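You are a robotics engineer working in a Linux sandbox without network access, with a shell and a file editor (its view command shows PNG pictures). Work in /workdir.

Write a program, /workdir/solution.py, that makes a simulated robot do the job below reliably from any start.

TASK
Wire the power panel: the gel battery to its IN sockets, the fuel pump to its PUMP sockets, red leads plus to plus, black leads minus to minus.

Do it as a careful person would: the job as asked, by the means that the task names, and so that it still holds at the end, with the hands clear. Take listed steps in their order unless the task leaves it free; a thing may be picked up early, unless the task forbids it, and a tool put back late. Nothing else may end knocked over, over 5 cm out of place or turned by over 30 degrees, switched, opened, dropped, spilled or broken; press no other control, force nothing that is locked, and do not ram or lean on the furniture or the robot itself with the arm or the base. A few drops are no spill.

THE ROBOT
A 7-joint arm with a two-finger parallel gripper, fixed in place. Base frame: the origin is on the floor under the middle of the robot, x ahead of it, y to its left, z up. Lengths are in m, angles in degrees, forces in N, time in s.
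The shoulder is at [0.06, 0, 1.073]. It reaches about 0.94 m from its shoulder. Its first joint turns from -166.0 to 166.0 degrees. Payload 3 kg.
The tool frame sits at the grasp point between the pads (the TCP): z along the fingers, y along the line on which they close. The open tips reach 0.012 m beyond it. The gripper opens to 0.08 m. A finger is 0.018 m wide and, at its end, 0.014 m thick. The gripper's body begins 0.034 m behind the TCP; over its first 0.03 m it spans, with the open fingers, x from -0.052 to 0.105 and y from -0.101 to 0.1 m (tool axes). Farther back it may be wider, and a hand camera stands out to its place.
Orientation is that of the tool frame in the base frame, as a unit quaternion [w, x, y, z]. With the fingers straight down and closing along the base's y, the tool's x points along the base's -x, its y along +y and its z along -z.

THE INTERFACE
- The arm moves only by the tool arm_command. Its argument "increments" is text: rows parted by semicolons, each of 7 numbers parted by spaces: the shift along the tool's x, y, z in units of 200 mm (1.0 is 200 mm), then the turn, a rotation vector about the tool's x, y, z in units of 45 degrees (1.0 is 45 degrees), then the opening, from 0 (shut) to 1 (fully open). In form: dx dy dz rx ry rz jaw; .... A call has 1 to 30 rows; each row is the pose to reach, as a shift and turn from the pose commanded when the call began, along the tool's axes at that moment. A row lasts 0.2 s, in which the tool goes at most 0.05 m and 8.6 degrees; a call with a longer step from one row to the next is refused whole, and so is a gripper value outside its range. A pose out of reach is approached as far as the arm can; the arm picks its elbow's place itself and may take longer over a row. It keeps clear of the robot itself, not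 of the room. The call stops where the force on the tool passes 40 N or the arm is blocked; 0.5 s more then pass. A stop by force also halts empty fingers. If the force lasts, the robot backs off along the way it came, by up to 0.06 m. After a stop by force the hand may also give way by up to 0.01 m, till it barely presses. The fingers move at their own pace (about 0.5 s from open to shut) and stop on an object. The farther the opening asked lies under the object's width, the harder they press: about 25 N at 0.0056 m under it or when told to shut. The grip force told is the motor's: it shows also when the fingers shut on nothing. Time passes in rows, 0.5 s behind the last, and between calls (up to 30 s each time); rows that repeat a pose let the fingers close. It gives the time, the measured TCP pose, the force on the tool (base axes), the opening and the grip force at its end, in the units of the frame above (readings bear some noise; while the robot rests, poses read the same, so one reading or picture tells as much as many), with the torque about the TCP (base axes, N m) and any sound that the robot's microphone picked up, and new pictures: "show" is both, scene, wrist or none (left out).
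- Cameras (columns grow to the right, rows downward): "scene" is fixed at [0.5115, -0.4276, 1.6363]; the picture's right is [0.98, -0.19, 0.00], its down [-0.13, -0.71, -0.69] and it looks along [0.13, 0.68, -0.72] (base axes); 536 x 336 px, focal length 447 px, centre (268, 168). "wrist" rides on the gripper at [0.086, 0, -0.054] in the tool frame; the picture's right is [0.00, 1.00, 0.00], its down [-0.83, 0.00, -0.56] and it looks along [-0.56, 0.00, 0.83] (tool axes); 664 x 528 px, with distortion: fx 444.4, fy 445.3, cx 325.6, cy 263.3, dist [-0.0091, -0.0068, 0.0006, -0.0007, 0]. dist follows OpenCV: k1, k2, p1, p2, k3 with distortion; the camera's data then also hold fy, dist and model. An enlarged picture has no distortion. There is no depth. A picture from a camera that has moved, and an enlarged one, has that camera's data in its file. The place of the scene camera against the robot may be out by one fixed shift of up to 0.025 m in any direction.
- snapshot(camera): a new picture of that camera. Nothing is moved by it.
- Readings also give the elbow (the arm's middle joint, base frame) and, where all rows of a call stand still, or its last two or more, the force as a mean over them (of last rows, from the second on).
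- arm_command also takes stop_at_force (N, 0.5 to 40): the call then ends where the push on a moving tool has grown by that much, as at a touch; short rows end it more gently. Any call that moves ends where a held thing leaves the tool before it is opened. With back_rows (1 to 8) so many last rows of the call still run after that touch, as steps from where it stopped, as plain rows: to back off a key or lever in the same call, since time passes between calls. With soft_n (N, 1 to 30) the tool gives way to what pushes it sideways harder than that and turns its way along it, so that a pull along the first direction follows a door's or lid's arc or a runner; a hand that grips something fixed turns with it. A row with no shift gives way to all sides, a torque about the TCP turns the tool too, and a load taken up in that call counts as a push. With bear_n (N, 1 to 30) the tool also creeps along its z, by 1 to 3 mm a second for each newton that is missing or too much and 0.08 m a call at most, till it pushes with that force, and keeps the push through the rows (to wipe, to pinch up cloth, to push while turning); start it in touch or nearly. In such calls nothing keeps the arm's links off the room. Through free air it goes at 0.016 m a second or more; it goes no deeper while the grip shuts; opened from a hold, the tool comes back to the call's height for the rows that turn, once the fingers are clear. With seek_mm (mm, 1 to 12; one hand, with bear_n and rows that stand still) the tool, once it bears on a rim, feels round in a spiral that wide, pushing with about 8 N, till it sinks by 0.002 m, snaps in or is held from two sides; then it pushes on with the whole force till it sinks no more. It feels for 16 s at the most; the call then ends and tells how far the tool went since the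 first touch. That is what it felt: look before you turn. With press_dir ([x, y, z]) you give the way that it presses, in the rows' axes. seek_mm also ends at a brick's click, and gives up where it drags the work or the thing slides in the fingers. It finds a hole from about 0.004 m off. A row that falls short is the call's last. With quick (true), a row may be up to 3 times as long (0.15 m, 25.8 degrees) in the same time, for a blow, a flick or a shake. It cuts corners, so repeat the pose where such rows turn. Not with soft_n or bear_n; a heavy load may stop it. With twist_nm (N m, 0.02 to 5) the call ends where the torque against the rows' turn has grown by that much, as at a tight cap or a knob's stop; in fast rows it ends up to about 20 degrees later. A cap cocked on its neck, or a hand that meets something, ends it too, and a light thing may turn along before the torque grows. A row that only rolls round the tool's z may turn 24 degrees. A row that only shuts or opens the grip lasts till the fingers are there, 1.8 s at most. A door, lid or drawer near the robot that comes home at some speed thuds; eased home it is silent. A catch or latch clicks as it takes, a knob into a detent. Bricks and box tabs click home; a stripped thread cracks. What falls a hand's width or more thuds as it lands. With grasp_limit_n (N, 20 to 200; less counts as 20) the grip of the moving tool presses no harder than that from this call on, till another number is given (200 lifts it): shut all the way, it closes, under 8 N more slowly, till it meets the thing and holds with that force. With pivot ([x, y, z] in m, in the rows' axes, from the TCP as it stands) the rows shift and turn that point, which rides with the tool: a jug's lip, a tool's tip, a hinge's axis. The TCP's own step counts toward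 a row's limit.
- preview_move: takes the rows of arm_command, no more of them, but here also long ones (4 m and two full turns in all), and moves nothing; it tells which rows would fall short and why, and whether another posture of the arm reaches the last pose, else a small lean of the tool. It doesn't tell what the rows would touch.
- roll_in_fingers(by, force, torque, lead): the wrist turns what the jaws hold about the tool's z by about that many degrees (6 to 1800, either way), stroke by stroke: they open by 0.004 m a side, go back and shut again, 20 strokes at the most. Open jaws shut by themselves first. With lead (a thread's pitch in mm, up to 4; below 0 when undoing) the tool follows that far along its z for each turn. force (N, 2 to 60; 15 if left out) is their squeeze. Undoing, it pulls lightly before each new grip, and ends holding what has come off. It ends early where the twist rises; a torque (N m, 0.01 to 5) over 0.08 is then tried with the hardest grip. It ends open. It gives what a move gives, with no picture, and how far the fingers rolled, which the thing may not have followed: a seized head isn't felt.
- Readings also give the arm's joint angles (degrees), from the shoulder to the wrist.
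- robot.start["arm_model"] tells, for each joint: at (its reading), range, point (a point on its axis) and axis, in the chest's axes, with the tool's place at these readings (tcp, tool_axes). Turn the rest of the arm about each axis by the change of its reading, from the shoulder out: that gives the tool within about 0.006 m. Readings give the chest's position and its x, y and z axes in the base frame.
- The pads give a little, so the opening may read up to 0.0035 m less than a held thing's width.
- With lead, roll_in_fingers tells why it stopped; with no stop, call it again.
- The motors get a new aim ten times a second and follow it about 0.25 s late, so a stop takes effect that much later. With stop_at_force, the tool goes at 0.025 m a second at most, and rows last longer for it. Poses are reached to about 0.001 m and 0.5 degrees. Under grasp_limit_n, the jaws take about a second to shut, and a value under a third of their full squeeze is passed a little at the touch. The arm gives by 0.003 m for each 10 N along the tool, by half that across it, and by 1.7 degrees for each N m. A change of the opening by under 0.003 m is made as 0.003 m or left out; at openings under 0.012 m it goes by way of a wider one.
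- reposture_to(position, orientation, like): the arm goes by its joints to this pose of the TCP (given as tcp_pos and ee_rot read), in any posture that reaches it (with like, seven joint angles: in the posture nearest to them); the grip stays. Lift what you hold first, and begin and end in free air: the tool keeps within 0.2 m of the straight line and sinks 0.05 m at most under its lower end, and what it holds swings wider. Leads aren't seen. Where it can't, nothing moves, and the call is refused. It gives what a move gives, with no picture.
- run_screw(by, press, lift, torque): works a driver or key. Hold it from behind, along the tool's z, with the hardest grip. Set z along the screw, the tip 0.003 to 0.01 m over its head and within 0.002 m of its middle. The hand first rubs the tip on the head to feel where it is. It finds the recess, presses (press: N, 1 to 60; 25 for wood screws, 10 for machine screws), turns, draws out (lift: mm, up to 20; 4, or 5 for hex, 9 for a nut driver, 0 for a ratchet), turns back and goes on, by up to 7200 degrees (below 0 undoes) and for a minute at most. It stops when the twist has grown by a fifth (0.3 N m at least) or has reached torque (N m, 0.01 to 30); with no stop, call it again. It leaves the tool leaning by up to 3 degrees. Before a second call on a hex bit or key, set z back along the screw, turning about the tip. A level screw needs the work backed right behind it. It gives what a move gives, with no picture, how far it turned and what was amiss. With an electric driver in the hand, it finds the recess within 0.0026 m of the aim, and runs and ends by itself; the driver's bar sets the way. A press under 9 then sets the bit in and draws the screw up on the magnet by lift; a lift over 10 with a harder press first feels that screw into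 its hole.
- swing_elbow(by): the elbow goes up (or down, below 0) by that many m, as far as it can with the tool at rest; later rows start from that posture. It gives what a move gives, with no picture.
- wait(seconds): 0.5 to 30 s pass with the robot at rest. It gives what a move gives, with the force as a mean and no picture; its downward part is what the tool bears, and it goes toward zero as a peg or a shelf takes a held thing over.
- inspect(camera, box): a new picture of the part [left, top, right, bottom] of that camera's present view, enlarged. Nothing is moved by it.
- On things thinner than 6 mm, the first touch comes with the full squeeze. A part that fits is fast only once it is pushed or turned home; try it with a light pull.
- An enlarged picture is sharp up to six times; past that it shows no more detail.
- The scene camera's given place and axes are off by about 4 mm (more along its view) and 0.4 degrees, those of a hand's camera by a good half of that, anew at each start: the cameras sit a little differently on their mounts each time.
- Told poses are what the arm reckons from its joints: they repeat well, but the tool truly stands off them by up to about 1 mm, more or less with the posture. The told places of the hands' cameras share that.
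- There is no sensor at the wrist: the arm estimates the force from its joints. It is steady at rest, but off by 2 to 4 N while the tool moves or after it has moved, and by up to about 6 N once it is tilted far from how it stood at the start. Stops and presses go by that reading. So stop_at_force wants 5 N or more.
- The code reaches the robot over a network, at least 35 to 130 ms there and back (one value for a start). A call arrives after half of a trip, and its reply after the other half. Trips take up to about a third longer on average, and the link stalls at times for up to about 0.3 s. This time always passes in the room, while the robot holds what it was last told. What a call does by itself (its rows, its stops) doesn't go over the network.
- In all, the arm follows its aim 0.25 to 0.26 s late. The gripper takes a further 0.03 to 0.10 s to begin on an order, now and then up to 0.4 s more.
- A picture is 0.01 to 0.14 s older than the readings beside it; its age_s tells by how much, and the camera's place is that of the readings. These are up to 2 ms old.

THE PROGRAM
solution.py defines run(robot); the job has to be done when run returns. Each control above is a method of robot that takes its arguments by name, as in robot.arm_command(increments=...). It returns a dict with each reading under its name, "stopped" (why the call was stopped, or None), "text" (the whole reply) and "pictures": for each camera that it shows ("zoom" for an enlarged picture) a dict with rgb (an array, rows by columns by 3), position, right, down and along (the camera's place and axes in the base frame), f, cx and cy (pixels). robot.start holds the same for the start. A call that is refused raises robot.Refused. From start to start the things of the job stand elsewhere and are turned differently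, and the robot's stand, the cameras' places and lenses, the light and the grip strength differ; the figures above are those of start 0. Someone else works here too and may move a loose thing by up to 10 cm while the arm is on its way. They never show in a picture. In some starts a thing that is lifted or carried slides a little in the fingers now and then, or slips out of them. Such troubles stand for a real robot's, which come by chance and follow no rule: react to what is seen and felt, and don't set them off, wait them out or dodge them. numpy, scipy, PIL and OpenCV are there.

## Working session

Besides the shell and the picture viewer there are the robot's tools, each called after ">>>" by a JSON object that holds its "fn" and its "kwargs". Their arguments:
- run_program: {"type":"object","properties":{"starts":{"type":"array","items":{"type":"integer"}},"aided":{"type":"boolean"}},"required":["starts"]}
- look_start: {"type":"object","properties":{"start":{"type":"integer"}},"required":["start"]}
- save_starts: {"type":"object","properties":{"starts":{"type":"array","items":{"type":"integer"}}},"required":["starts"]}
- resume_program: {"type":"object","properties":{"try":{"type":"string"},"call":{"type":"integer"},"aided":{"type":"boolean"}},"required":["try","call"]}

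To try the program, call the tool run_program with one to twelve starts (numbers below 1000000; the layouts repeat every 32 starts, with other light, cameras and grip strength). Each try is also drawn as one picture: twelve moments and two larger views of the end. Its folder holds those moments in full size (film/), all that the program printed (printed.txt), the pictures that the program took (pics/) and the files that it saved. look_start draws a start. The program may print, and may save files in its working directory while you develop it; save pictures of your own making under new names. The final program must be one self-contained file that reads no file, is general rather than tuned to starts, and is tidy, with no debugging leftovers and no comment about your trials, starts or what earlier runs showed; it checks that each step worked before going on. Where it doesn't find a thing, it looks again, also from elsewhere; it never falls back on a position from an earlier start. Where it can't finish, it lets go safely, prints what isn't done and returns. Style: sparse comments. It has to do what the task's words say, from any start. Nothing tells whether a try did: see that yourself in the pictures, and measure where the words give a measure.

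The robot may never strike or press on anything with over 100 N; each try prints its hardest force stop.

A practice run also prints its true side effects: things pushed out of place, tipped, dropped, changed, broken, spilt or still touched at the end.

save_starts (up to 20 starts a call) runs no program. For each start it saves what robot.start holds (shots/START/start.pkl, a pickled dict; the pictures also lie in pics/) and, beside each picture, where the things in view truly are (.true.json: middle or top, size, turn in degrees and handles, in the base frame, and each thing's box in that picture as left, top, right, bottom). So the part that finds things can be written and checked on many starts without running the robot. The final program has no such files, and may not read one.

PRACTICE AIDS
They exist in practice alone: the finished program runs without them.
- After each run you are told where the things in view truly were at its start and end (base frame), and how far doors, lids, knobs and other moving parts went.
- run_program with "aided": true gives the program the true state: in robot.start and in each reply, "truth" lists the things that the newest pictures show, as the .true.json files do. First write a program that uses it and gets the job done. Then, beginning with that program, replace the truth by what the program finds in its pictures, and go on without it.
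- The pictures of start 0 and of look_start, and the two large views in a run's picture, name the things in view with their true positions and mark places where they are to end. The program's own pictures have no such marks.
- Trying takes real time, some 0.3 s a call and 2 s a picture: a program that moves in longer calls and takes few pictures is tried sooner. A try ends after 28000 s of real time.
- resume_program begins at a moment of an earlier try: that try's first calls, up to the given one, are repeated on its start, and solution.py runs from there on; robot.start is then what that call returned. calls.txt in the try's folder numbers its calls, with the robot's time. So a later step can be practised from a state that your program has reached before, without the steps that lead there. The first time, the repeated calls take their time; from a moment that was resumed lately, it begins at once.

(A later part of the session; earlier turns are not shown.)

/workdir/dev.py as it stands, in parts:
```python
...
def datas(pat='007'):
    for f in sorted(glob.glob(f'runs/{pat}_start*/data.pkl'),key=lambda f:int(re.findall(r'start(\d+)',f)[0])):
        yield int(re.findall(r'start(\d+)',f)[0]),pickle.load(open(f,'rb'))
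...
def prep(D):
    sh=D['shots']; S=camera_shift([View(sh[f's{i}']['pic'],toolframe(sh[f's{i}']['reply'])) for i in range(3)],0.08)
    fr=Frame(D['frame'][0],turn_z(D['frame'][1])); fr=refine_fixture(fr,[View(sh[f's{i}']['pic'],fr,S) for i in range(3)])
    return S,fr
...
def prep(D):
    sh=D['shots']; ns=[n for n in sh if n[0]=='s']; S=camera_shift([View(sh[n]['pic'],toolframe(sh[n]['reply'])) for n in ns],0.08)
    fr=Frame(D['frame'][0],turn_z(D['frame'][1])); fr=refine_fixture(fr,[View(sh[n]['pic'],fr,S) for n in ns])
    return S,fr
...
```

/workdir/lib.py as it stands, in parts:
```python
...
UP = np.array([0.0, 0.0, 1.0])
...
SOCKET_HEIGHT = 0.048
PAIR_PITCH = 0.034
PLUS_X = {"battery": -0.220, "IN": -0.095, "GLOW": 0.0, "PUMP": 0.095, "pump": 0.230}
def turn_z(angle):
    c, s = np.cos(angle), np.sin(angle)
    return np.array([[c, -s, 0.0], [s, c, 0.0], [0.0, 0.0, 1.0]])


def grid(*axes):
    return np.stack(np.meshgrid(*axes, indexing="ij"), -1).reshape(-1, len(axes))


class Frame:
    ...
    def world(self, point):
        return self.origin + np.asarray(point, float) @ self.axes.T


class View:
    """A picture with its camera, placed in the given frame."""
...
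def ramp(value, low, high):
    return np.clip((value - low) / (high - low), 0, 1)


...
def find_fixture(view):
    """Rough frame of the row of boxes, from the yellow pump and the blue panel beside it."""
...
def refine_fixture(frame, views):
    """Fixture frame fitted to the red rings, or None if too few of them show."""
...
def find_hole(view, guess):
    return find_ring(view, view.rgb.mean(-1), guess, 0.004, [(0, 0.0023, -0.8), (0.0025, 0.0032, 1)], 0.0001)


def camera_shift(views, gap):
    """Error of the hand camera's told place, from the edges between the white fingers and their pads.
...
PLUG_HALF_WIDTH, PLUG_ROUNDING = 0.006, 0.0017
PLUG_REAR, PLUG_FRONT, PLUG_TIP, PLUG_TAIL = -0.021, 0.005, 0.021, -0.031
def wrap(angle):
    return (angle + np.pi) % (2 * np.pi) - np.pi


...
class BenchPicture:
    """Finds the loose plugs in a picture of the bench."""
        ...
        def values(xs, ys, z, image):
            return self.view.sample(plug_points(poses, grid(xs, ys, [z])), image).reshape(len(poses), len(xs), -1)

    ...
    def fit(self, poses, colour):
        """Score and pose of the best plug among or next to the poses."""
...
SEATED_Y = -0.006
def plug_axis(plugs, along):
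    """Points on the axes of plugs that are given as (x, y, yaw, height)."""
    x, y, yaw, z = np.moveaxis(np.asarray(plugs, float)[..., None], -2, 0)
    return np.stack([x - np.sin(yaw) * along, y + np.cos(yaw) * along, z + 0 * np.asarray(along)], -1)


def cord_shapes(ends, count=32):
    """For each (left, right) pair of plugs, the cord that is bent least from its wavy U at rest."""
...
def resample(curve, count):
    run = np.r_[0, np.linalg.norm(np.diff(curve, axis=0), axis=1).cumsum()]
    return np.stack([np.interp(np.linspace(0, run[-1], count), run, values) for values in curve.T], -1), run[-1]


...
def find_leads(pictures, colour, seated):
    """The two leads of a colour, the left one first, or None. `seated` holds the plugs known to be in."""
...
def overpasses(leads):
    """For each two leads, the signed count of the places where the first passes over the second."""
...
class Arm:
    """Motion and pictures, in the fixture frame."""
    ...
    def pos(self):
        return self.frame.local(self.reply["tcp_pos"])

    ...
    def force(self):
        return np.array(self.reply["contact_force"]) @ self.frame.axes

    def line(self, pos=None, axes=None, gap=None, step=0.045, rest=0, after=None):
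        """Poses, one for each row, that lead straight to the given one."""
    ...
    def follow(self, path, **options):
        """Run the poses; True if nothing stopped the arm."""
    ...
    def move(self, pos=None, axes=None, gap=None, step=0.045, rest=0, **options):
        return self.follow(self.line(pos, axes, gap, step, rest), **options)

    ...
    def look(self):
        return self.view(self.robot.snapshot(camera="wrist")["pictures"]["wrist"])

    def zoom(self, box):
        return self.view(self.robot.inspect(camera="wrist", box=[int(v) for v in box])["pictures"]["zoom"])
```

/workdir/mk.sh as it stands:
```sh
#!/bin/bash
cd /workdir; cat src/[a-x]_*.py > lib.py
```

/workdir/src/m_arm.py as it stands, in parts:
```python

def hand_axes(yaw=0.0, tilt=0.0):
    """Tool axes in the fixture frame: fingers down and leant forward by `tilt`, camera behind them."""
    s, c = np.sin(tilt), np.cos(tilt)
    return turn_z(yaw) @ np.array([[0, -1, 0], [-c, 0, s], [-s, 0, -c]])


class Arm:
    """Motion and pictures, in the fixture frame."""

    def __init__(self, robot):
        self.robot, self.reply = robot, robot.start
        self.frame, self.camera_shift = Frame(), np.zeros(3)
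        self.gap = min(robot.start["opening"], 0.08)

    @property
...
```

View /workdir/v/a.png

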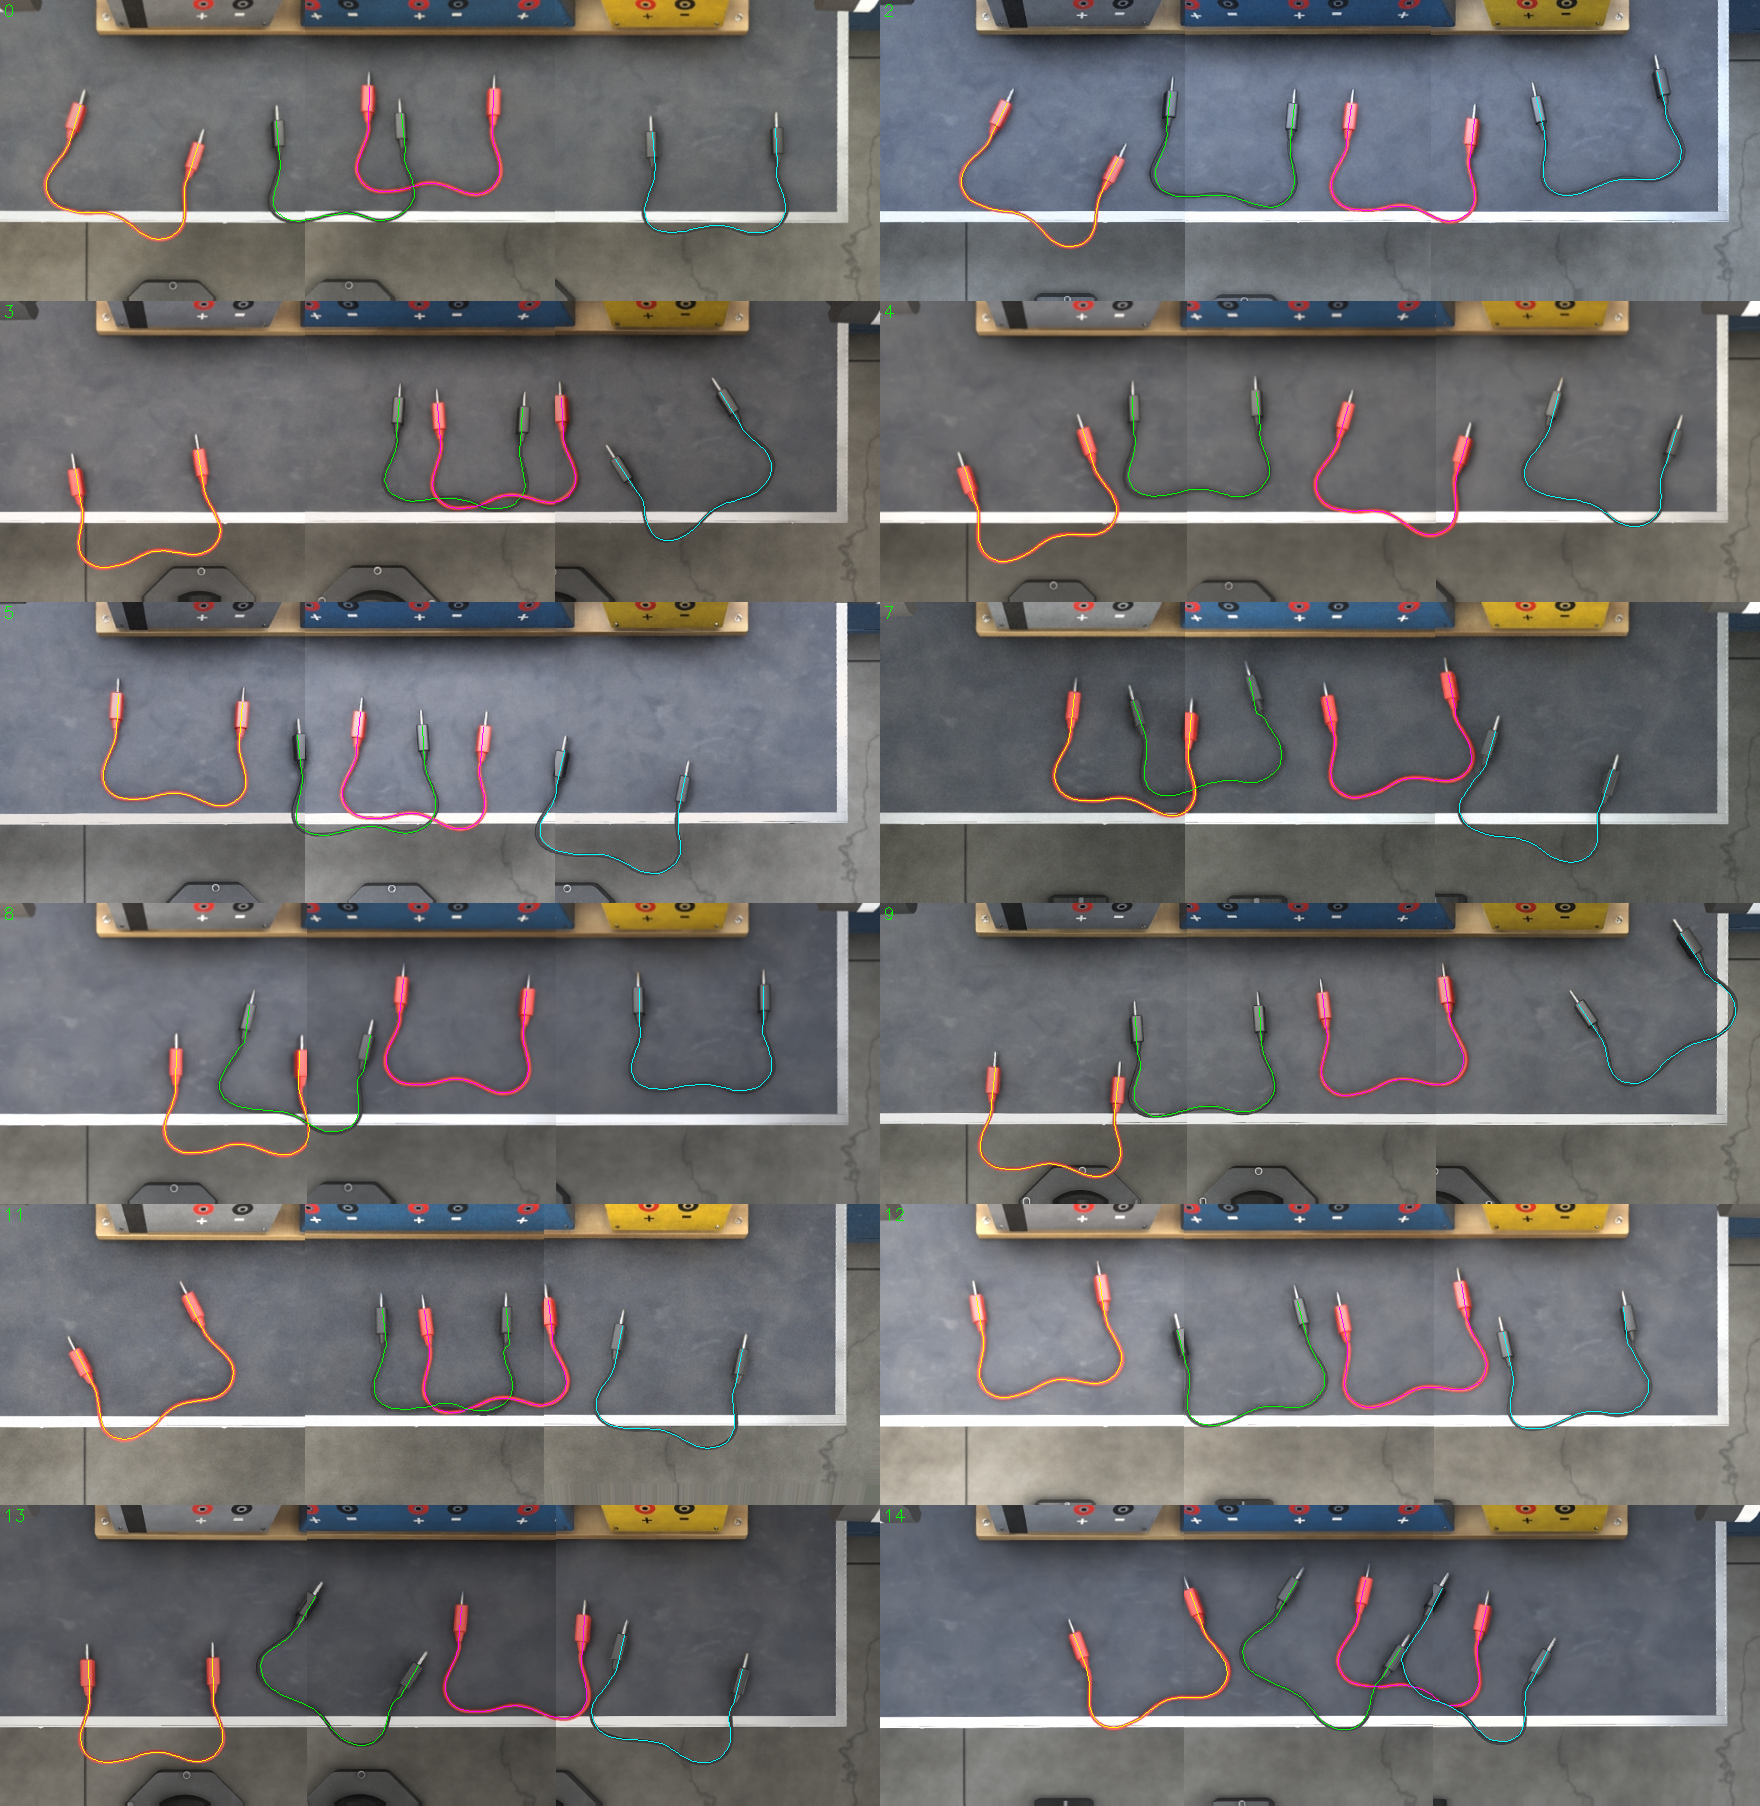

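```bash
cd /workdir && cat > src/g_plan.py <<'E'


HAND_TILT = np.radians(21)
GRIP_POINT = np.array([0.0, -0.012, 0.0105])
LAY_Y = -0.058
# Sockets of the leads red and black on the battery's side, then red and black on the pump's side.
SOCKET_X = np.array([[PLUS_X[left] + shift, PLUS_X[right] + shift]
                     for left, right in (("battery", "IN"), ("PUMP", "pump")) for shift in (0, PAIR_PITCH)])
HAND_POINTS = np.vstack([
    grid([-0.03, -0.01, 0.01, 0.03], np.linspace(-0.103, 0.103, 21), [-0.034, -0.06, -0.09]),
    grid([-0.052], [-0.03, 0, 0.03], [-0.042, -0.078]),
    grid([0.065, 0.085, 0.105], np.linspace(-0.024, 0.024, 5), [-0.048, -0.09]),
    grid([-0.009, 0.009], [-0.027, -0.013, 0.013, 0.027], [0.012, -0.01]),
])


def hand_axes(yaw=0.0, tilt=HAND_TILT):
    """Tool axes in the fixture frame: fingers down and leant forward by `tilt`, camera behind them."""
    s, c = np.sin(tilt), np.cos(tilt)
    return turn_z(yaw) @ np.array([[0, -1, 0], [-c, 0, s], [-s, 0, -c]])


def grip_position(plug):
    return plug[[0, 1, 3]] + turn_z(plug[2]) @ GRIP_POINT


def hand_hits(plug, yaw):
    """Whether the hand, taking the plug at this yaw, would hit the boxes, and a plug in each of the sockets."""
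    x, y, z = (grip_position(plug) + HAND_POINTS @ hand_axes(yaw).T).T
    boxes = (np.abs(x) < 0.308) & (y > -0.003) & (z < 0.112) | (np.abs(x) < 0.328) & (y > -0.011) & (z < 0.011)
    plugs = (np.abs(x - SOCKET_X.reshape(-1, 1)) < 0.012) & (y > -0.034) & (y < 0) & (np.abs(z - SOCKET_HEIGHT) < 0.008)
    return boxes.any(), plugs.any(1)


def grip_yaw(plug, filled):
    """The hand's yaw nearest to the plug's at which it stays clear, or None."""
    for skew in sorted(np.radians(np.arange(-180, 180, 4)), key=lambda skew: abs(np.sin(skew)) + 0.1 * abs(skew)):
        yaw = wrap(plug[2] + skew)
        boxes, plugs = hand_hits(plug, yaw)
        if abs(yaw) < np.radians(100) and not boxes and not plugs[filled].any():
            return yaw
    return None


def lead_points(ends, cords):
    """Points along whole leads, as (x, y, height, radius)."""
    bodies = plug_axis(ends, np.linspace(0.018, -0.026, 6))
    points = np.concatenate([bodies[:, 0], cords, bodies[:, 1, ::-1]], 1)
    radii = np.array([0.002, 0.002, 0.006, 0.006, 0.006, 0.004])
    return np.concatenate([points, np.r_[radii, np.full(cords.shape[1], 0.002), radii[::-1]][:, None] + 0 * points[..., :1]], -1)


def snag_risk(plugs, points):
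    """Cost of what lies or hangs where the fingers come down on a plug."""
    x, y, yaw, _ = np.moveaxis(plugs[..., None], -2, 0)
    dx, dy, height, radius = points[..., 0] - x, points[..., 1] - y, points[..., 2], points[..., 3]
    across = np.abs(dx * np.cos(yaw) + dy * np.sin(yaw))
    along = np.abs(dy * np.cos(yaw) - dx * np.sin(yaw) - GRIP_POINT[1] + (height - 0.0165) * np.tan(HAND_TILT))
    room = np.maximum(across - 0.026, along - 0.012) - radius
    raised = ramp(height, 0.006, 0.016)
    return ((3 + 4 * raised) * ramp(-room, -0.005 - 0.012 * raised, 0.01) ** 2).max(-1)


class Planner:
    """Beam search for an order of moves that keeps cords out of the fingers and leaves no leads hooked together.

    A move puts one plug in its socket or lays it down on one of a row of spots. Each plug's
    places are numbered: where it is now, the spots, its socket.
    """

    def __init__(self, leads, penalties):
        spots = grid(np.arange(-0.36, 0.37, 0.02), [LAY_Y], [0], [PLUG_HALF_WIDTH])
        plugs = np.concatenate([lead.plugs for lead in leads])
        self.places = np.array([[plug, *spots, [x, SEATED_Y, 0, SOCKET_HEIGHT]] for plug, x in zip(plugs, SOCKET_X.flat)])
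        self.home = len(spots) + 1
        filled = np.concatenate([lead.seated for lead in leads])
        self.start = np.where(filled, self.home, 0)
        self.passes = overpasses(leads)
        self.fronts = plug_axis(self.places, [PLUG_FRONT])[..., 0, 0]
        self.first_cost, self.blocked, self.skewed = np.array(penalties, float), np.zeros((8, 8)), np.zeros(8, bool)
        for p in np.flatnonzero(~filled):
            yaw = grip_yaw(plugs[p], filled)
            skew = np.pi if yaw is None else abs(wrap(yaw - plugs[p, 2]))
            self.skewed[p] = skew > np.radians(17)
            self.first_cost[p] += 1000 if yaw is None else 2 * np.sin(skew) ** 2
            self.blocked[p] = 0 if yaw is None else 3 * hand_hits(plugs[p], yaw)[1]
        size = self.home + 1
        self.strain = np.full((4, 2, size, size), np.inf)
        self.risk = np.zeros((4, size, size, 8, size), np.float32)
        for i, lead in enumerate(leads):
            self.tabulate(i, lead)
        self.to_go = np.array([self.cost_alone(i) for i in range(4)])

    def tabulate(self, i, lead):
        """For each way in which a lead may lie: the cost of getting it so, and how it hinders each plug."""
        a, b = grid(*[np.arange(self.home + 1)] * 2).T
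        ends = np.stack([self.places[2 * i, a], self.places[2 * i + 1, b]], 1)
        span = np.diff(plug_axis(ends, [PLUG_TAIL])[:, :, 0, :2], axis=1)[:, 0]
        gap, length = span[:, 0], np.linalg.norm(span, axis=1)
        now = (a == self.start[2 * i]) & (b == self.start[2 * i + 1])
        keep = (gap > 0.02) & (length < 0.225) | now
        a, b, ends, gap, length, now = (values[keep] for values in (a, b, ends, gap, length, now))
        for end, other in enumerate((b, a)):
            limit = np.where(other == self.home, 0.175, 0.15)
            self.strain[i, end, a, b] = (np.maximum(length - limit, 0) / 0.022) ** 2 + (np.maximum(0.07 - gap, 0) / 0.035) ** 2
        cords = cord_shapes(ends)
        cords[now] = resample(lead.cord, cords.shape[1])[0]
        points = lead_points(ends, cords)
        on_spots = snag_risk(self.places[0, 1:-1, None], points).T
        for p in range(8):
            if p // 2 != i:
                self.risk[i, a, b, p, 0] = snag_risk(self.places[p, 0], points)
                self.risk[i, a, b, p, 1:-1] = on_spots
        self.risk[i, a, b, 2 * i, a] = snag_risk(ends[:, 0], points[:, 12:]) * (a != self.home)
        self.risk[i, a, b, 2 * i + 1, b] = snag_risk(ends[:, 1], points[:, :-12]) * (b != self.home)

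    def cost_alone(self, i):
        """Cost of plugging in one lead from each way in which it may lie, if there were no others."""
        a, b = np.indices(self.strain.shape[2:])
        cost = np.full(a.shape, 99.0)
        for _ in range(12):
            cost[-1, -1] = 0
            left = 1 + self.risk[i, a, b, 2 * i, a] + (cost + self.strain[i, 0])[1:].min(0)
            right = 1 + self.risk[i, a, b, 2 * i + 1, b] + (cost + self.strain[i, 1])[:, 1:].min(1)[:, None]
            left[-1], right[:, -1] = 99, 99
            cost = np.minimum(cost, np.minimum(left, right))
        return cost

    def hindrance(self, states, p):
        return sum(self.risk[i, states[:, 2 * i], states[:, 2 * i + 1], p, states[:, p]] for i in range(4))

    def moves(self, states, passes, p):
        """Where one plug can go from each state: the parent's number, the new state and passes, and the cost."""
        i, end = divmod(p, 2)
        strain = self.strain[i, 0].T[states[:, p + 1]] if end == 0 else self.strain[i, 1][states[:, p - 1]]
        allowed = np.isfinite(strain) & (states[:, p, None] != self.home)
        allowed[:, 0] = False
        allowed[states[:, p] == 0, -1] &= not self.skewed[p]
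        parent, place = np.nonzero(allowed)
        old, new, passes = states[parent], states[parent], passes[parent]
        new[:, p] = place
        cost = 1 + strain[parent, place] + self.hindrance(old, p) + 0.7 * self.hindrance(new, p)
        cost += (old[:, p] == 0) * (self.first_cost[p] + (old == self.home) @ self.blocked[p])
        cost += np.abs(self.fronts[p, place] - self.fronts[p, old[:, p]])
        for j in set(range(4)) - {i}:
            under, hooked = passes[:, j, i] != 0, passes[:, j, i] * passes[:, i, j] != 0
            if i // 2 != j // 2:
                cost += 0.3 * under + (place == self.home) * (0.7 * under + 3 * hooked)
            left, right = self.fronts[2 * j, old[:, 2 * j]], self.fronts[2 * j + 1, old[:, 2 * j + 1]]
            for sign, x in ((-1, self.fronts[p, old[:, p]]), (1, self.fronts[p, place])):
                passes[:, i, j] += sign * (1 - 2 * end) * ((x > left).astype(int) - (x > right))
        return parent, new, passes, cost

    def estimate(self, states, passes):
        """Cost still to come; in a finished state, the cost of what is left tangled."""
        total = sum(self.to_go[i, states[:, 2 * i], states[:, 2 * i + 1]] for i in range(4))
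        total = total + 0.5 * sum(self.hindrance(states, p) for p in range(8))
        done = (states == self.home).reshape(-1, 4, 2).all(-1)
        for i, j in itertools.permutations(range(4), 2):
            if i // 2 != j // 2:
                total += np.abs(passes[:, i, j]) * np.where(done[:, i], 30, 1.5)
            else:
                total += 0.75 * (passes[:, i, j] * passes[:, j, i] != 0)
        return total

    def plan(self, width=400):
        """The cheapest moves found, each as the plug's number and its new pose."""
        states, passes, costs, routes = self.start[None], self.passes[None], np.zeros(1), np.zeros((1, 0, 2), int)
        best_cost, best_route = 1000, []
        mix = np.random.default_rng(0).integers(1, 2 ** 40, 24)
        while len(states) and routes.shape[1] < 26:
            options = [self.moves(states, passes, p) for p in range(8)]
            moved = np.concatenate([np.full(len(option[0]), p) for p, option in enumerate(options)])
            parent, states, passes, extra = map(np.concatenate, zip(*options))
            costs = costs[parent] + extra
            totals = costs + self.estimate(states, passes)
            order = np.argsort(totals)
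            order = order[totals[order] < best_cost]
            keys = np.c_[states, passes.reshape(-1, 16)][order] @ mix
            order = order[np.sort(np.unique(keys, return_index=True)[1])][:width]
            states, passes, costs, totals = states[order], passes[order], costs[order], totals[order]
            step = np.c_[moved[order], states[np.arange(len(order)), moved[order]]]
            routes = np.concatenate([routes[parent[order]], step[:, None]], 1)
            for k in np.flatnonzero((states == self.home).all(1))[:1]:
                best_cost, best_route = totals[k], routes[k]
        self.cost = best_cost
        return [(p, self.places[p, place]) for p, place in best_route]
E
python3 - <<'E'
s=open('src/m_arm.py').read()
a=s.index('def hand_axes'); b=s.index('class Arm')
open('src/m_arm.py','w').write(s[:a]+s[b:])
E
./mk.sh
cat >> dev.py <<'E'
def show_plan(plan): return ' '.join(f"{'rb'[p//2%2]}{p//2}{'LR'[p%2]}"+('!' if q[3]>0.01 else f"@{q[0]*100:.0f}") for p,q in plan)
E
cat > t_plan.py <<'E'
from dev import *
for s,D in datas('008'):
    S,fr=prep(D)
    pics=[BenchPicture(View(D['shots'][n]['pic'],fr,S)) for n in ('t0','t1','t2')]
    r,b=find_leads(pics,'red',[]),find_leads(pics,'black',[]); L=[r[0],b[0],r[1],b[1]]
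    t=time.time(); P=Planner(L,np.zeros(8)); t1=time.time(); pl=P.plan(); c=P.cost; t2=time.time(); P.plan(2000)
    print(s,f'{t1-t:.1f}+{t2-t1:.1f}s',len(pl),round(c,1),round(P.cost,1),show_plan(pl))
E
python3 t_plan.py
```

```text
0 0.1+0.2s 14 17.6 17.6 b1L@-16 b1R@-10 r2L@0 r2R@16 r2L! b3R! b1R! r2R! b3L! r0R@-20 r0L@-24 r0R! b1L! r0L!
2 0.1+0.1s 11 13.4 13.4 b1R! b1L! b3R@28 r2L! r2R@20 b3L! r2R! b3R! r0L@-24 r0R! r0L!
3 0.1+0.3s 21 25.5 22.7 b1R@6 r0L@-28 r0R@-14 r0L! b3L@20 b3R! r2R@16 r2L@10 b1L@-10 b1R@-4 r2L@0 b1R@4 r2L@8 b1R@-4 b3L@12 b1L! r2R! r0R! b3L! r2L! b1R!
4 0.1+0.2s 11 13.1 13.1 r0L@-28 r0R@-12 b1L! r0L! b3L@22 r0R! b3R! r2L! b3L! b1R! r2R!
5 0.1+0.2s 12 15.3 14.3 r2R@10 r2L@4 r2R@18 b3R@28 b3L! r2L! r2R! r0L! b3R! r0R! b1R! b1L!
7 0.1+0.1s 8 9.5 9.5 r0R! b1L! r0L! b1R! r2L! b3R! r2R! b3L!
8 0.1+0.2s 12 13.4 12.0 r2L@4 r2R@18 r2L! r0R@-12 b1L! r0L! r0R! b3R@28 b3L! r2R! b3R! b1R!
9 0.1+0.2s 11 14.0 14.0 b1R! b1L! r2L@8 r2R! r0L! r0R! b3R@34 b3L@18 b3R! b3L! r2L!
11 0.1+0.3s 15 17.1 17.1 r0L@-28 b1R@4 r0R@-14 r2L@8 b1L@-10 r0L! b1R@-4 b1L! r0R! b3L@18 r2R! b3R! b3L! r2L! b1R!
12 0.1+0.1s 10 12.8 12.8 r2L! r0L@-24 r2R! b1L@-14 r0R! b3R! b1R! b1L! b3L! r0L!
13 0.1+0.1s 9 11.3 11.3 r0L@-24 r2L! r2R! b3R! b3L! b1R! b1L! r0R! r0L!
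14 0.1+0.2s 11 13.3 13.3 b1L@-6 b3L! b1R@0 b1L@-16 b1R! r0R! b1L! r2L! r2R! b3R! r0L!
```

```bash
cd /workdir && cat > src/n_job.py <<'E'


COLOURS = ("red", "black", "red", "black")
OPEN_GAP, PICK_GAP, RELEASE_GAP = 0.08, 0.025, 0.021
HOVER_HEIGHT, CARRY_HEIGHT = 0.1, 0.086


class Job:
    def __init__(self, robot):
        self.robot, self.arm = robot, Arm(robot)
        self.sockets = grid(SOCKET_X.ravel(), [0], [SOCKET_HEIGHT])
        self.filled = np.zeros(8, bool)
        self.penalties = np.zeros(8)

    def locate(self):
        arm = self.arm
        arm.frame, _ = find_fixture(View(self.robot.start["pictures"]["scene"]))
        pictures, in_hand = [], []
        for x in (-0.15, 0.15):
            arm.move([x, -0.11, 0.21], hand_axes(0, 0), OPEN_GAP, rest=1)
            pictures.append(arm.look().picture)
            in_hand.append(View(pictures[-1], Frame(arm.frame.world(arm.pos), arm.frame.axes @ arm.axes)))
        arm.camera_shift = camera_shift(in_hand, OPEN_GAP)
        arm.frame = refine_fixture(arm.frame, [arm.view(picture) for picture in pictures])
        for pair in ((5, 7), (4, 6), (1, 3), (0, 2)):
            arm.move([self.sockets[list(pair), 0].mean(), -0.045, 0.075], hand_axes(), rest=1)
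            view = arm.look()
            for p in pair:
                hole = find_hole(view, self.sockets[p])
                if hole is not None:
                    self.sockets[p] = hole

    def survey(self):
        arm = self.arm
        pictures = []
        stations = np.array([-0.23, 0.0, 0.24])
        for x in stations if arm.pos[0] < 0 else stations[::-1]:
            arm.move([x, -0.11, 0.26], hand_axes(0, np.radians(-20)), OPEN_GAP, rest=1)
            pictures.append(BenchPicture(arm.look()))
        self.pictures = pictures
        found = [find_leads(pictures, colour, [np.array([self.sockets[p, 0], SEATED_Y, 0, SOCKET_HEIGHT])
                                               for p in np.flatnonzero(self.filled) if COLOURS[p // 2] == colour])
                 for colour in ("red", "black")]
        if None in found:
            return None
        return [found[0][0], found[1][0], found[0][1], found[1][1]]

    def pick(self, plug, colour):
        """Take a plug and lift it. Returns the hand's yaw against the plug, or None if it isn't held."""
        arm = self.arm
        yaw = grip_yaw(plug, self.filled)
        axes, grip = hand_axes(yaw), grip_position(plug)
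        arm.move(grip + axes[:, 2] * (HOVER_HEIGHT - grip[2]) / axes[2, 2], axes, PICK_GAP, rest=1)
        steps = np.arange(-3, 4)
        score, pose = BenchPicture(arm.look()).fit(plug[:3] + grid(steps * 0.001, steps * 0.001, steps * 0.03), colour)
        self.note("hover", round(score, 2), ((pose - plug[:3]) * [1000, 1000, 57]).round(1))
        arm.move(grip - 0.02 * axes[:, 2], step=0.03)
        if arm.move(grip, step=0.005, stop_at_force=10):
            arm.move(gap=0)
        self.note("shut")
        if not self.holds_plug():
            arm.move(gap=PICK_GAP)
            arm.move(grip - 0.09 * axes[:, 2], step=0.03)
            return None
        self.peek("grip")
        if not arm.move([*grip[:2], CARRY_HEIGHT], step=0.005, stop_at_force=10):
            self.note("lift stopped")
        return wrap(yaw - plug[2])

    def holds_plug(self):
        return 0.0095 < self.arm.reply["opening"] < 0.0135

    def lay(self, plug, skew):
        arm = self.arm
        grip, axes = grip_position(plug), hand_axes(plug[2] + (skew if abs(skew) > 0.45 else 0))
        arm.follow(arm.line(grip + 0.015 * UP, step=0.025, after=arm.line([*grip[:2], CARRY_HEIGHT], axes, step=0.025)))
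        arm.move(grip + 0.0005 * UP, step=0.005, stop_at_force=8)
        self.note("laid")
        self.peek("laid")
        arm.move(gap=PICK_GAP)
        arm.move(grip - 0.09 * axes[:, 2], step=0.03)

    def insert(self, p):
        arm = self.arm
        axes = hand_axes()
        ready = self.sockets[p] + GRIP_POINT - [0, PLUG_TIP + 0.006, 0]
        path = arm.line([ready[0], ready[1] - 0.012, CARRY_HEIGHT], axes, step=0.025)
        arm.follow(arm.line(ready, step=0.012, rest=1, after=path))
        self.note("ready")
        self.peek("ready")
        if self.holds_plug():
            inward = list(axes[1])
            arm.move(rest=2, bear_n=25, seek_mm=4, press_dir=inward)
            self.note("seek")
            if "snap" not in arm.reply["text"]:
                arm.move(rest=7, bear_n=28, press_dir=inward)
                self.note("push")
            start = arm.pos
            self.filled[p] = not arm.move(start - [0, 0.009, 0], step=0.001, stop_at_force=6)
            self.note("pull")
            if self.filled[p]:
                arm.move(rest=4, bear_n=20, press_dir=inward)
                self.note("again")
            else:
                arm.move(ready - [0, 0.01, 0], step=0.01)
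                self.lay(np.array([ready[0], LAY_Y, 0, PLUG_HALF_WIDTH]), 0)
                return
        arm.move(gap=RELEASE_GAP)
        arm.move(arm.pos + [0, -0.025, 0.055], step=0.03)

    def run(self):
        self.locate()
        for _ in range(30):
            leads = self.survey()
            self.seen(leads)
            if leads is None or self.filled.all():
                break
            plan = Planner(leads, self.penalties).plan(3000)
            self.planned(plan)
            if not plan:
                break
            p, goal = plan[0]
            skew = self.pick(leads[p // 2].plugs[p % 2], COLOURS[p // 2])
            if skew is None:
                self.penalties[p] += 1
            elif goal[3] == SOCKET_HEIGHT:
                self.insert(p)
            else:
                self.lay(goal, skew)
E
cat > devrun.py <<'E'


import pickle,re,os
np.set_printoptions(precision=1,suppress=True,linewidth=200)
class DevJob(Job):
    def __init__(self,robot):
        super().__init__(robot); self.k=0; self.log=open('log.txt','w'); self.D={'pics':[]}; self.calls=0; self.truth=None
        for name in ('snapshot','inspect','arm_command'):
            def wrapd(f,name=name):
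                def g(**kw):
                    r=f(**kw); self.calls+=1
                    for n,pic in r['pictures'].items():
                        self.D['pics'].append(dict(pic=pic,truth=r.get('truth'),call=self.calls,pos=self.arm.pos,axes=self.arm.axes,opening=self.arm.reply['opening'],tag=''))
                    if name=='arm_command' and r['stopped'] and not (kw.get('seek_mm') or kw.get('stop_at_force')==6): self.say('  STOP',self.calls,r['stopped'][:90])
                    if name=='arm_command' and 'heard' in r['text'] and not kw.get('bear_n'): self.say('  HEARD',self.calls,re.findall('heard.*',r['text']))
                    return r
                return g
            setattr(robot,name,wrapd(getattr(robot,name)))
    def say(self,*a): print(*a,file=self.log,flush=True)
    def note(self,n,*a):
        r=self.arm.reply
        self.say(f'  {n} c{self.calls} t{r["time"]:.0f}',self.arm.pos*1000,'F',self.arm.force.round(0),f'o{r["opening"]*1000:.1f}',*a,*re.findall('heard: .*',r['text']),re.sub(r'stopped in row \d+: ','',r['stopped'] or '')[:28])
    def peek(self,tag):
        self.arm.zoom([242,370,408,502]); self.D['pics'][-1]['tag']=tag
    def flush(self):
        self.D.update(frame=(self.arm.frame.origin,self.arm.frame.axes),shift=self.arm.camera_shift,sockets=self.sockets,filled=self.filled.copy())
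        pickle.dump(self.D,open(f'step{self.k:02d}.pkl','wb')); self.D={'pics':[]}; self.k+=1
    def seen(self,leads):
        if self.k==0: self.say('sockets',((self.sockets-grid(SOCKET_X.ravel(),[0],[SOCKET_HEIGHT]))[:,[0,2]]*1000).ravel())
        self.D['leads']=leads and [dict(plugs=l.plugs,cord=l.cord,score=l.score) for l in leads]
        if leads:
            o=overpasses(leads)
            self.say(f'STEP {self.k} c{self.calls}',' | '.join(' '.join('in' if q[3]>0.01 else f'{q[0]*1000:.0f},{q[1]*1000:.0f},{np.degrees(q[2]):.0f}' for q in l.plugs)+f' ({l.score:.2f})' for l in leads),{f'{i}/{j}':int(o[i,j]) for i,j in np.argwhere(o)})
        else: self.say(f'STEP {self.k} c{self.calls} NOT FOUND')
        self.flush()
    def planned(self,plan):
        self.say(' plan',' '.join(f"{'rb'[p//2%2]}{p//2}{'LR'[p%2]}"+('!' if q[3]>0.01 else f"@{q[0]*100:.0f}") for p,q in plan))
def run(robot):
    job=DevJob(robot)
    try: job.run()
    finally: job.flush(); print('filled',job.filled.astype(int),'steps',job.k)
E
./mk.sh; cat lib.py devrun.py > solution.py; python3 -c "import solution"
```

```text
(no output)
```

>>> {"fn": "run_program", "kwargs": {"starts": [0,7,14,3], "aided": true}}

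```text
start 0: the program ran to its end; ended at 803 s after 558 calls; force stops 0; side effects: none; picture: runs/009_start0/film.png
truly, at the start (base frame, m): red plug middle [0.369, 0.465, 0.826], turned -63.0 degrees; red plug middle [0.425, 0.355, 0.826], turned -63.0 degrees; black lead middle [0.492, 0.216, 0.824]; black plug middle [0.497, 0.315, 0.826], turned -42.0 degrees; black plug middle [0.59, 0.232, 0.826], turned -42.0 degrees; red lead middle [0.573, 0.175, 0.822]; red plug middle [0.586, 0.273, 0.826], turned -46.0 degrees; red plug middle [0.672, 0.183, 0.826], turned -46.0 degrees; black lead middle [0.747, -0.057, 0.822]; black plug middle [0.755, 0.042, 0.826], turned -43.0 degrees; black plug middle [0.845, -0.043, 0.826], turned -43.0 degrees
truly, at the end (base frame, m): red lead middle [0.49, 0.313, 0.841]; red plug middle [0.596, 0.345, 0.868], turned -45.0 degrees; black lead middle [0.51, 0.295, 0.84]; black plug middle [0.532, 0.409, 0.868], turned -45.0 degrees; black plug middle [0.613, 0.254, 0.826], turned -69.0 degrees; red lead middle [0.725, 0.109, 0.86]; red plug middle [0.73, 0.21, 0.868], turned -45.0 degrees; red plug middle [0.826, 0.115, 0.868], turned -45.0 degrees; black lead middle [0.749, 0.084, 0.862]; black plug middle [0.754, 0.186, 0.868], turned -45.0 degrees; black plug middle [0.85, 0.091, 0.868], turned -45.0 degrees; shop rag middle [0.975, 0.245, 0.823], its own corners [[0.832, 0.24, 0.823], [0.975, 0.104, 0.823], [1.112, 0.247, 0.824], [0.97, 0.383, 0.823]], 100% lying open; nitro engine middle [0.663, 0.612, 0.865], turned -65.0 degrees; bench scale middle [0.916, 0.471, 0.829], turned -45.0 degrees; steel parts dish middle [0.813, 0.587, 0.832], turned -45.0 degrees
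truly, parts that move: bench scale tare button slides from 0 (shut) to 2 (open) mm: -0 at the start, -0 to -0 on the way, -0 at the end; degreaser spray trigger turns from 0 (shut) to 20 (open) degrees: -0 at the start, -0 to -0 on the way, -0 at the end
filled [0 1 1 0 1 1 1 1] steps 31

start 7: the program ran to its end; ended at 292 s after 196 calls; force stops 0; side effects: none; picture: runs/009_start7/film.png
truly, at the start (base frame, m): red lead middle [0.398, 0.403, 0.823]; red plug middle [0.424, 0.5, 0.826], turned -51.0 degrees; red plug middle [0.493, 0.403, 0.826], turned -50.0 degrees; black lead middle [0.474, 0.352, 0.822]; black plug middle [0.461, 0.452, 0.826], turned -30.0 degrees; black plug middle [0.562, 0.386, 0.826], turned -27.0 degrees; red lead middle [0.608, 0.22, 0.822]; red plug middle [0.601, 0.318, 0.826], turned -35.0 degrees; red plug middle [0.703, 0.248, 0.826], turned -35.0 degrees; black lead middle [0.654, 0.087, 0.821]; black plug middle [0.694, 0.177, 0.826], turned -63.0 degrees; black plug middle [0.75, 0.067, 0.826], turned -63.0 degrees
truly, at the end (base frame, m): red lead middle [0.458, 0.408, 0.838]; red plug middle [0.428, 0.498, 0.826], turned -21.0 degrees; red plug middle [0.561, 0.451, 0.868], turned -45.0 degrees; black lead middle [0.483, 0.398, 0.84]; black plug middle [0.496, 0.515, 0.868], turned -45.0 degrees; black plug middle [0.59, 0.345, 0.826], turned -74.0 degrees; red lead middle [0.697, 0.253, 0.868]; red plug middle [0.695, 0.316, 0.868], turned -45.0 degrees; red plug middle [0.79, 0.221, 0.868], turned -45.0 degrees; black lead middle [0.705, 0.164, 0.84]; black plug middle [0.682, 0.255, 0.826], turned -29.0 degrees; black plug middle [0.815, 0.197, 0.868], turned -45.0 degrees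; nitro engine middle [0.628, 0.718, 0.865], turned -65.0 degrees
truly, parts that move: bench scale tare button slides from 0 (shut) to 2 (open) mm: -0 at the start, -0 to -0 on the way, -0 at the end
filled [0 1 1 0 1 1 0 1] steps 11

start 14: the program ran to its end; ended at 349 s after 232 calls; force stops 0; side effects: none; picture: runs/009_start14/film.png
truly, at the start (base frame, m): red lead middle [0.458, 0.341, 0.822]; red plug middle [0.435, 0.437, 0.826], turned -25.0 degrees; red plug middle [0.547, 0.384, 0.826], turned -25.0 degrees; black lead middle [0.564, 0.245, 0.823]; black plug middle [0.626, 0.321, 0.826], turned -78.0 degrees; black plug middle [0.652, 0.2, 0.826], turned -77.0 degrees; red lead middle [0.645, 0.177, 0.822]; red plug middle [0.677, 0.271, 0.826], turned -57.0 degrees; red plug middle [0.743, 0.166, 0.826], turned -57.0 degrees; black lead middle [0.668, 0.123, 0.824]; black plug middle [0.725, 0.213, 0.826], turned -76.0 degrees; black plug middle [0.754, 0.093, 0.826], turned -76.0 degrees
truly, at the end (base frame, m): red lead middle [0.498, 0.405, 0.859]; red plug middle [0.508, 0.503, 0.868], turned -45.0 degrees; red plug middle [0.596, 0.415, 0.868], turned -45.0 degrees; black lead middle [0.522, 0.38, 0.861]; black plug middle [0.532, 0.479, 0.868], turned -45.0 degrees; black plug middle [0.62, 0.391, 0.868], turned -45.0 degrees; red lead middle [0.725, 0.179, 0.86]; red plug middle [0.73, 0.281, 0.868], turned -45.0 degrees; red plug middle [0.826, 0.185, 0.868], turned -45.0 degrees; black lead middle [0.757, 0.147, 0.862]; black plug middle [0.754, 0.257, 0.868], turned -45.0 degrees; black plug middle [0.85, 0.161, 0.868], turned -45.0 degrees; shop rag middle [0.976, 0.315, 0.823], its own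 corners [[0.832, 0.311, 0.823], [0.975, 0.174, 0.823], [1.112, 0.317, 0.824], [0.97, 0.454, 0.823]], 100% lying open
truly, parts that move: bench scale tare button slides from 0 (shut) to 2 (open) mm: -0 at the start, -0 to -0 on the way, -0 at the end
filled [1 1 1 1 1 1 1 1] steps 13

start 3: the program ran to its end; ended at 338 s after 228 calls; force stops 0; side effects: none; picture: runs/009_start3/film.png
truly, at the start (base frame, m): red lead middle [0.221, 0.359, 0.819]; red plug middle [0.216, 0.458, 0.826], turned -36.0 degrees; red plug middle [0.316, 0.385, 0.826], turned -36.0 degrees; black lead middle [0.477, 0.183, 0.823]; black plug middle [0.494, 0.279, 0.826], turned -49.0 degrees; black plug middle [0.575, 0.186, 0.826], turned -48.0 degrees; red lead middle [0.512, 0.149, 0.824]; red plug middle [0.518, 0.248, 0.826], turned -41.0 degrees; red plug middle [0.61, 0.165, 0.826], turned -42.0 degrees; black lead middle [0.651, -0.006, 0.822]; black plug middle [0.607, 0.083, 0.826], turned -12.0 degrees; black plug middle [0.728, 0.056, 0.826], turned -12.0 degrees
truly, at the end (base frame, m): red lead middle [0.267, 0.377, 0.822]; red plug middle [0.336, 0.458, 0.826], turned -67.0 degrees; red plug middle [0.317, 0.384, 0.826], turned -30.0 degrees; black lead middle [0.438, 0.244, 0.822]; black plug middle [0.436, 0.352, 0.826], turned -30.0 degrees; black plug middle [0.53, 0.261, 0.826], turned -39.0 degrees; red lead middle [0.526, 0.167, 0.823]; red plug middle [0.512, 0.288, 0.826], turned -17.0 degrees; red plug middle [0.619, 0.176, 0.826], turned -47.0 degrees; black lead middle [0.651, -0.006, 0.822]; black plug middle [0.607, 0.083, 0.826], turned -12.0 degrees; black plug middle [0.728, 0.056, 0.826], turned -12.0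 degrees; nitro engine middle [0.558, 0.647, 0.865], turned -65.0 degrees
truly, parts that move: bench scale tare button slides from 0 (shut) to 2 (open) mm: -0 at the start, -0 to -0 on the way, -0 at the end
filled [0 0 0 0 0 0 0 0] steps 16
```

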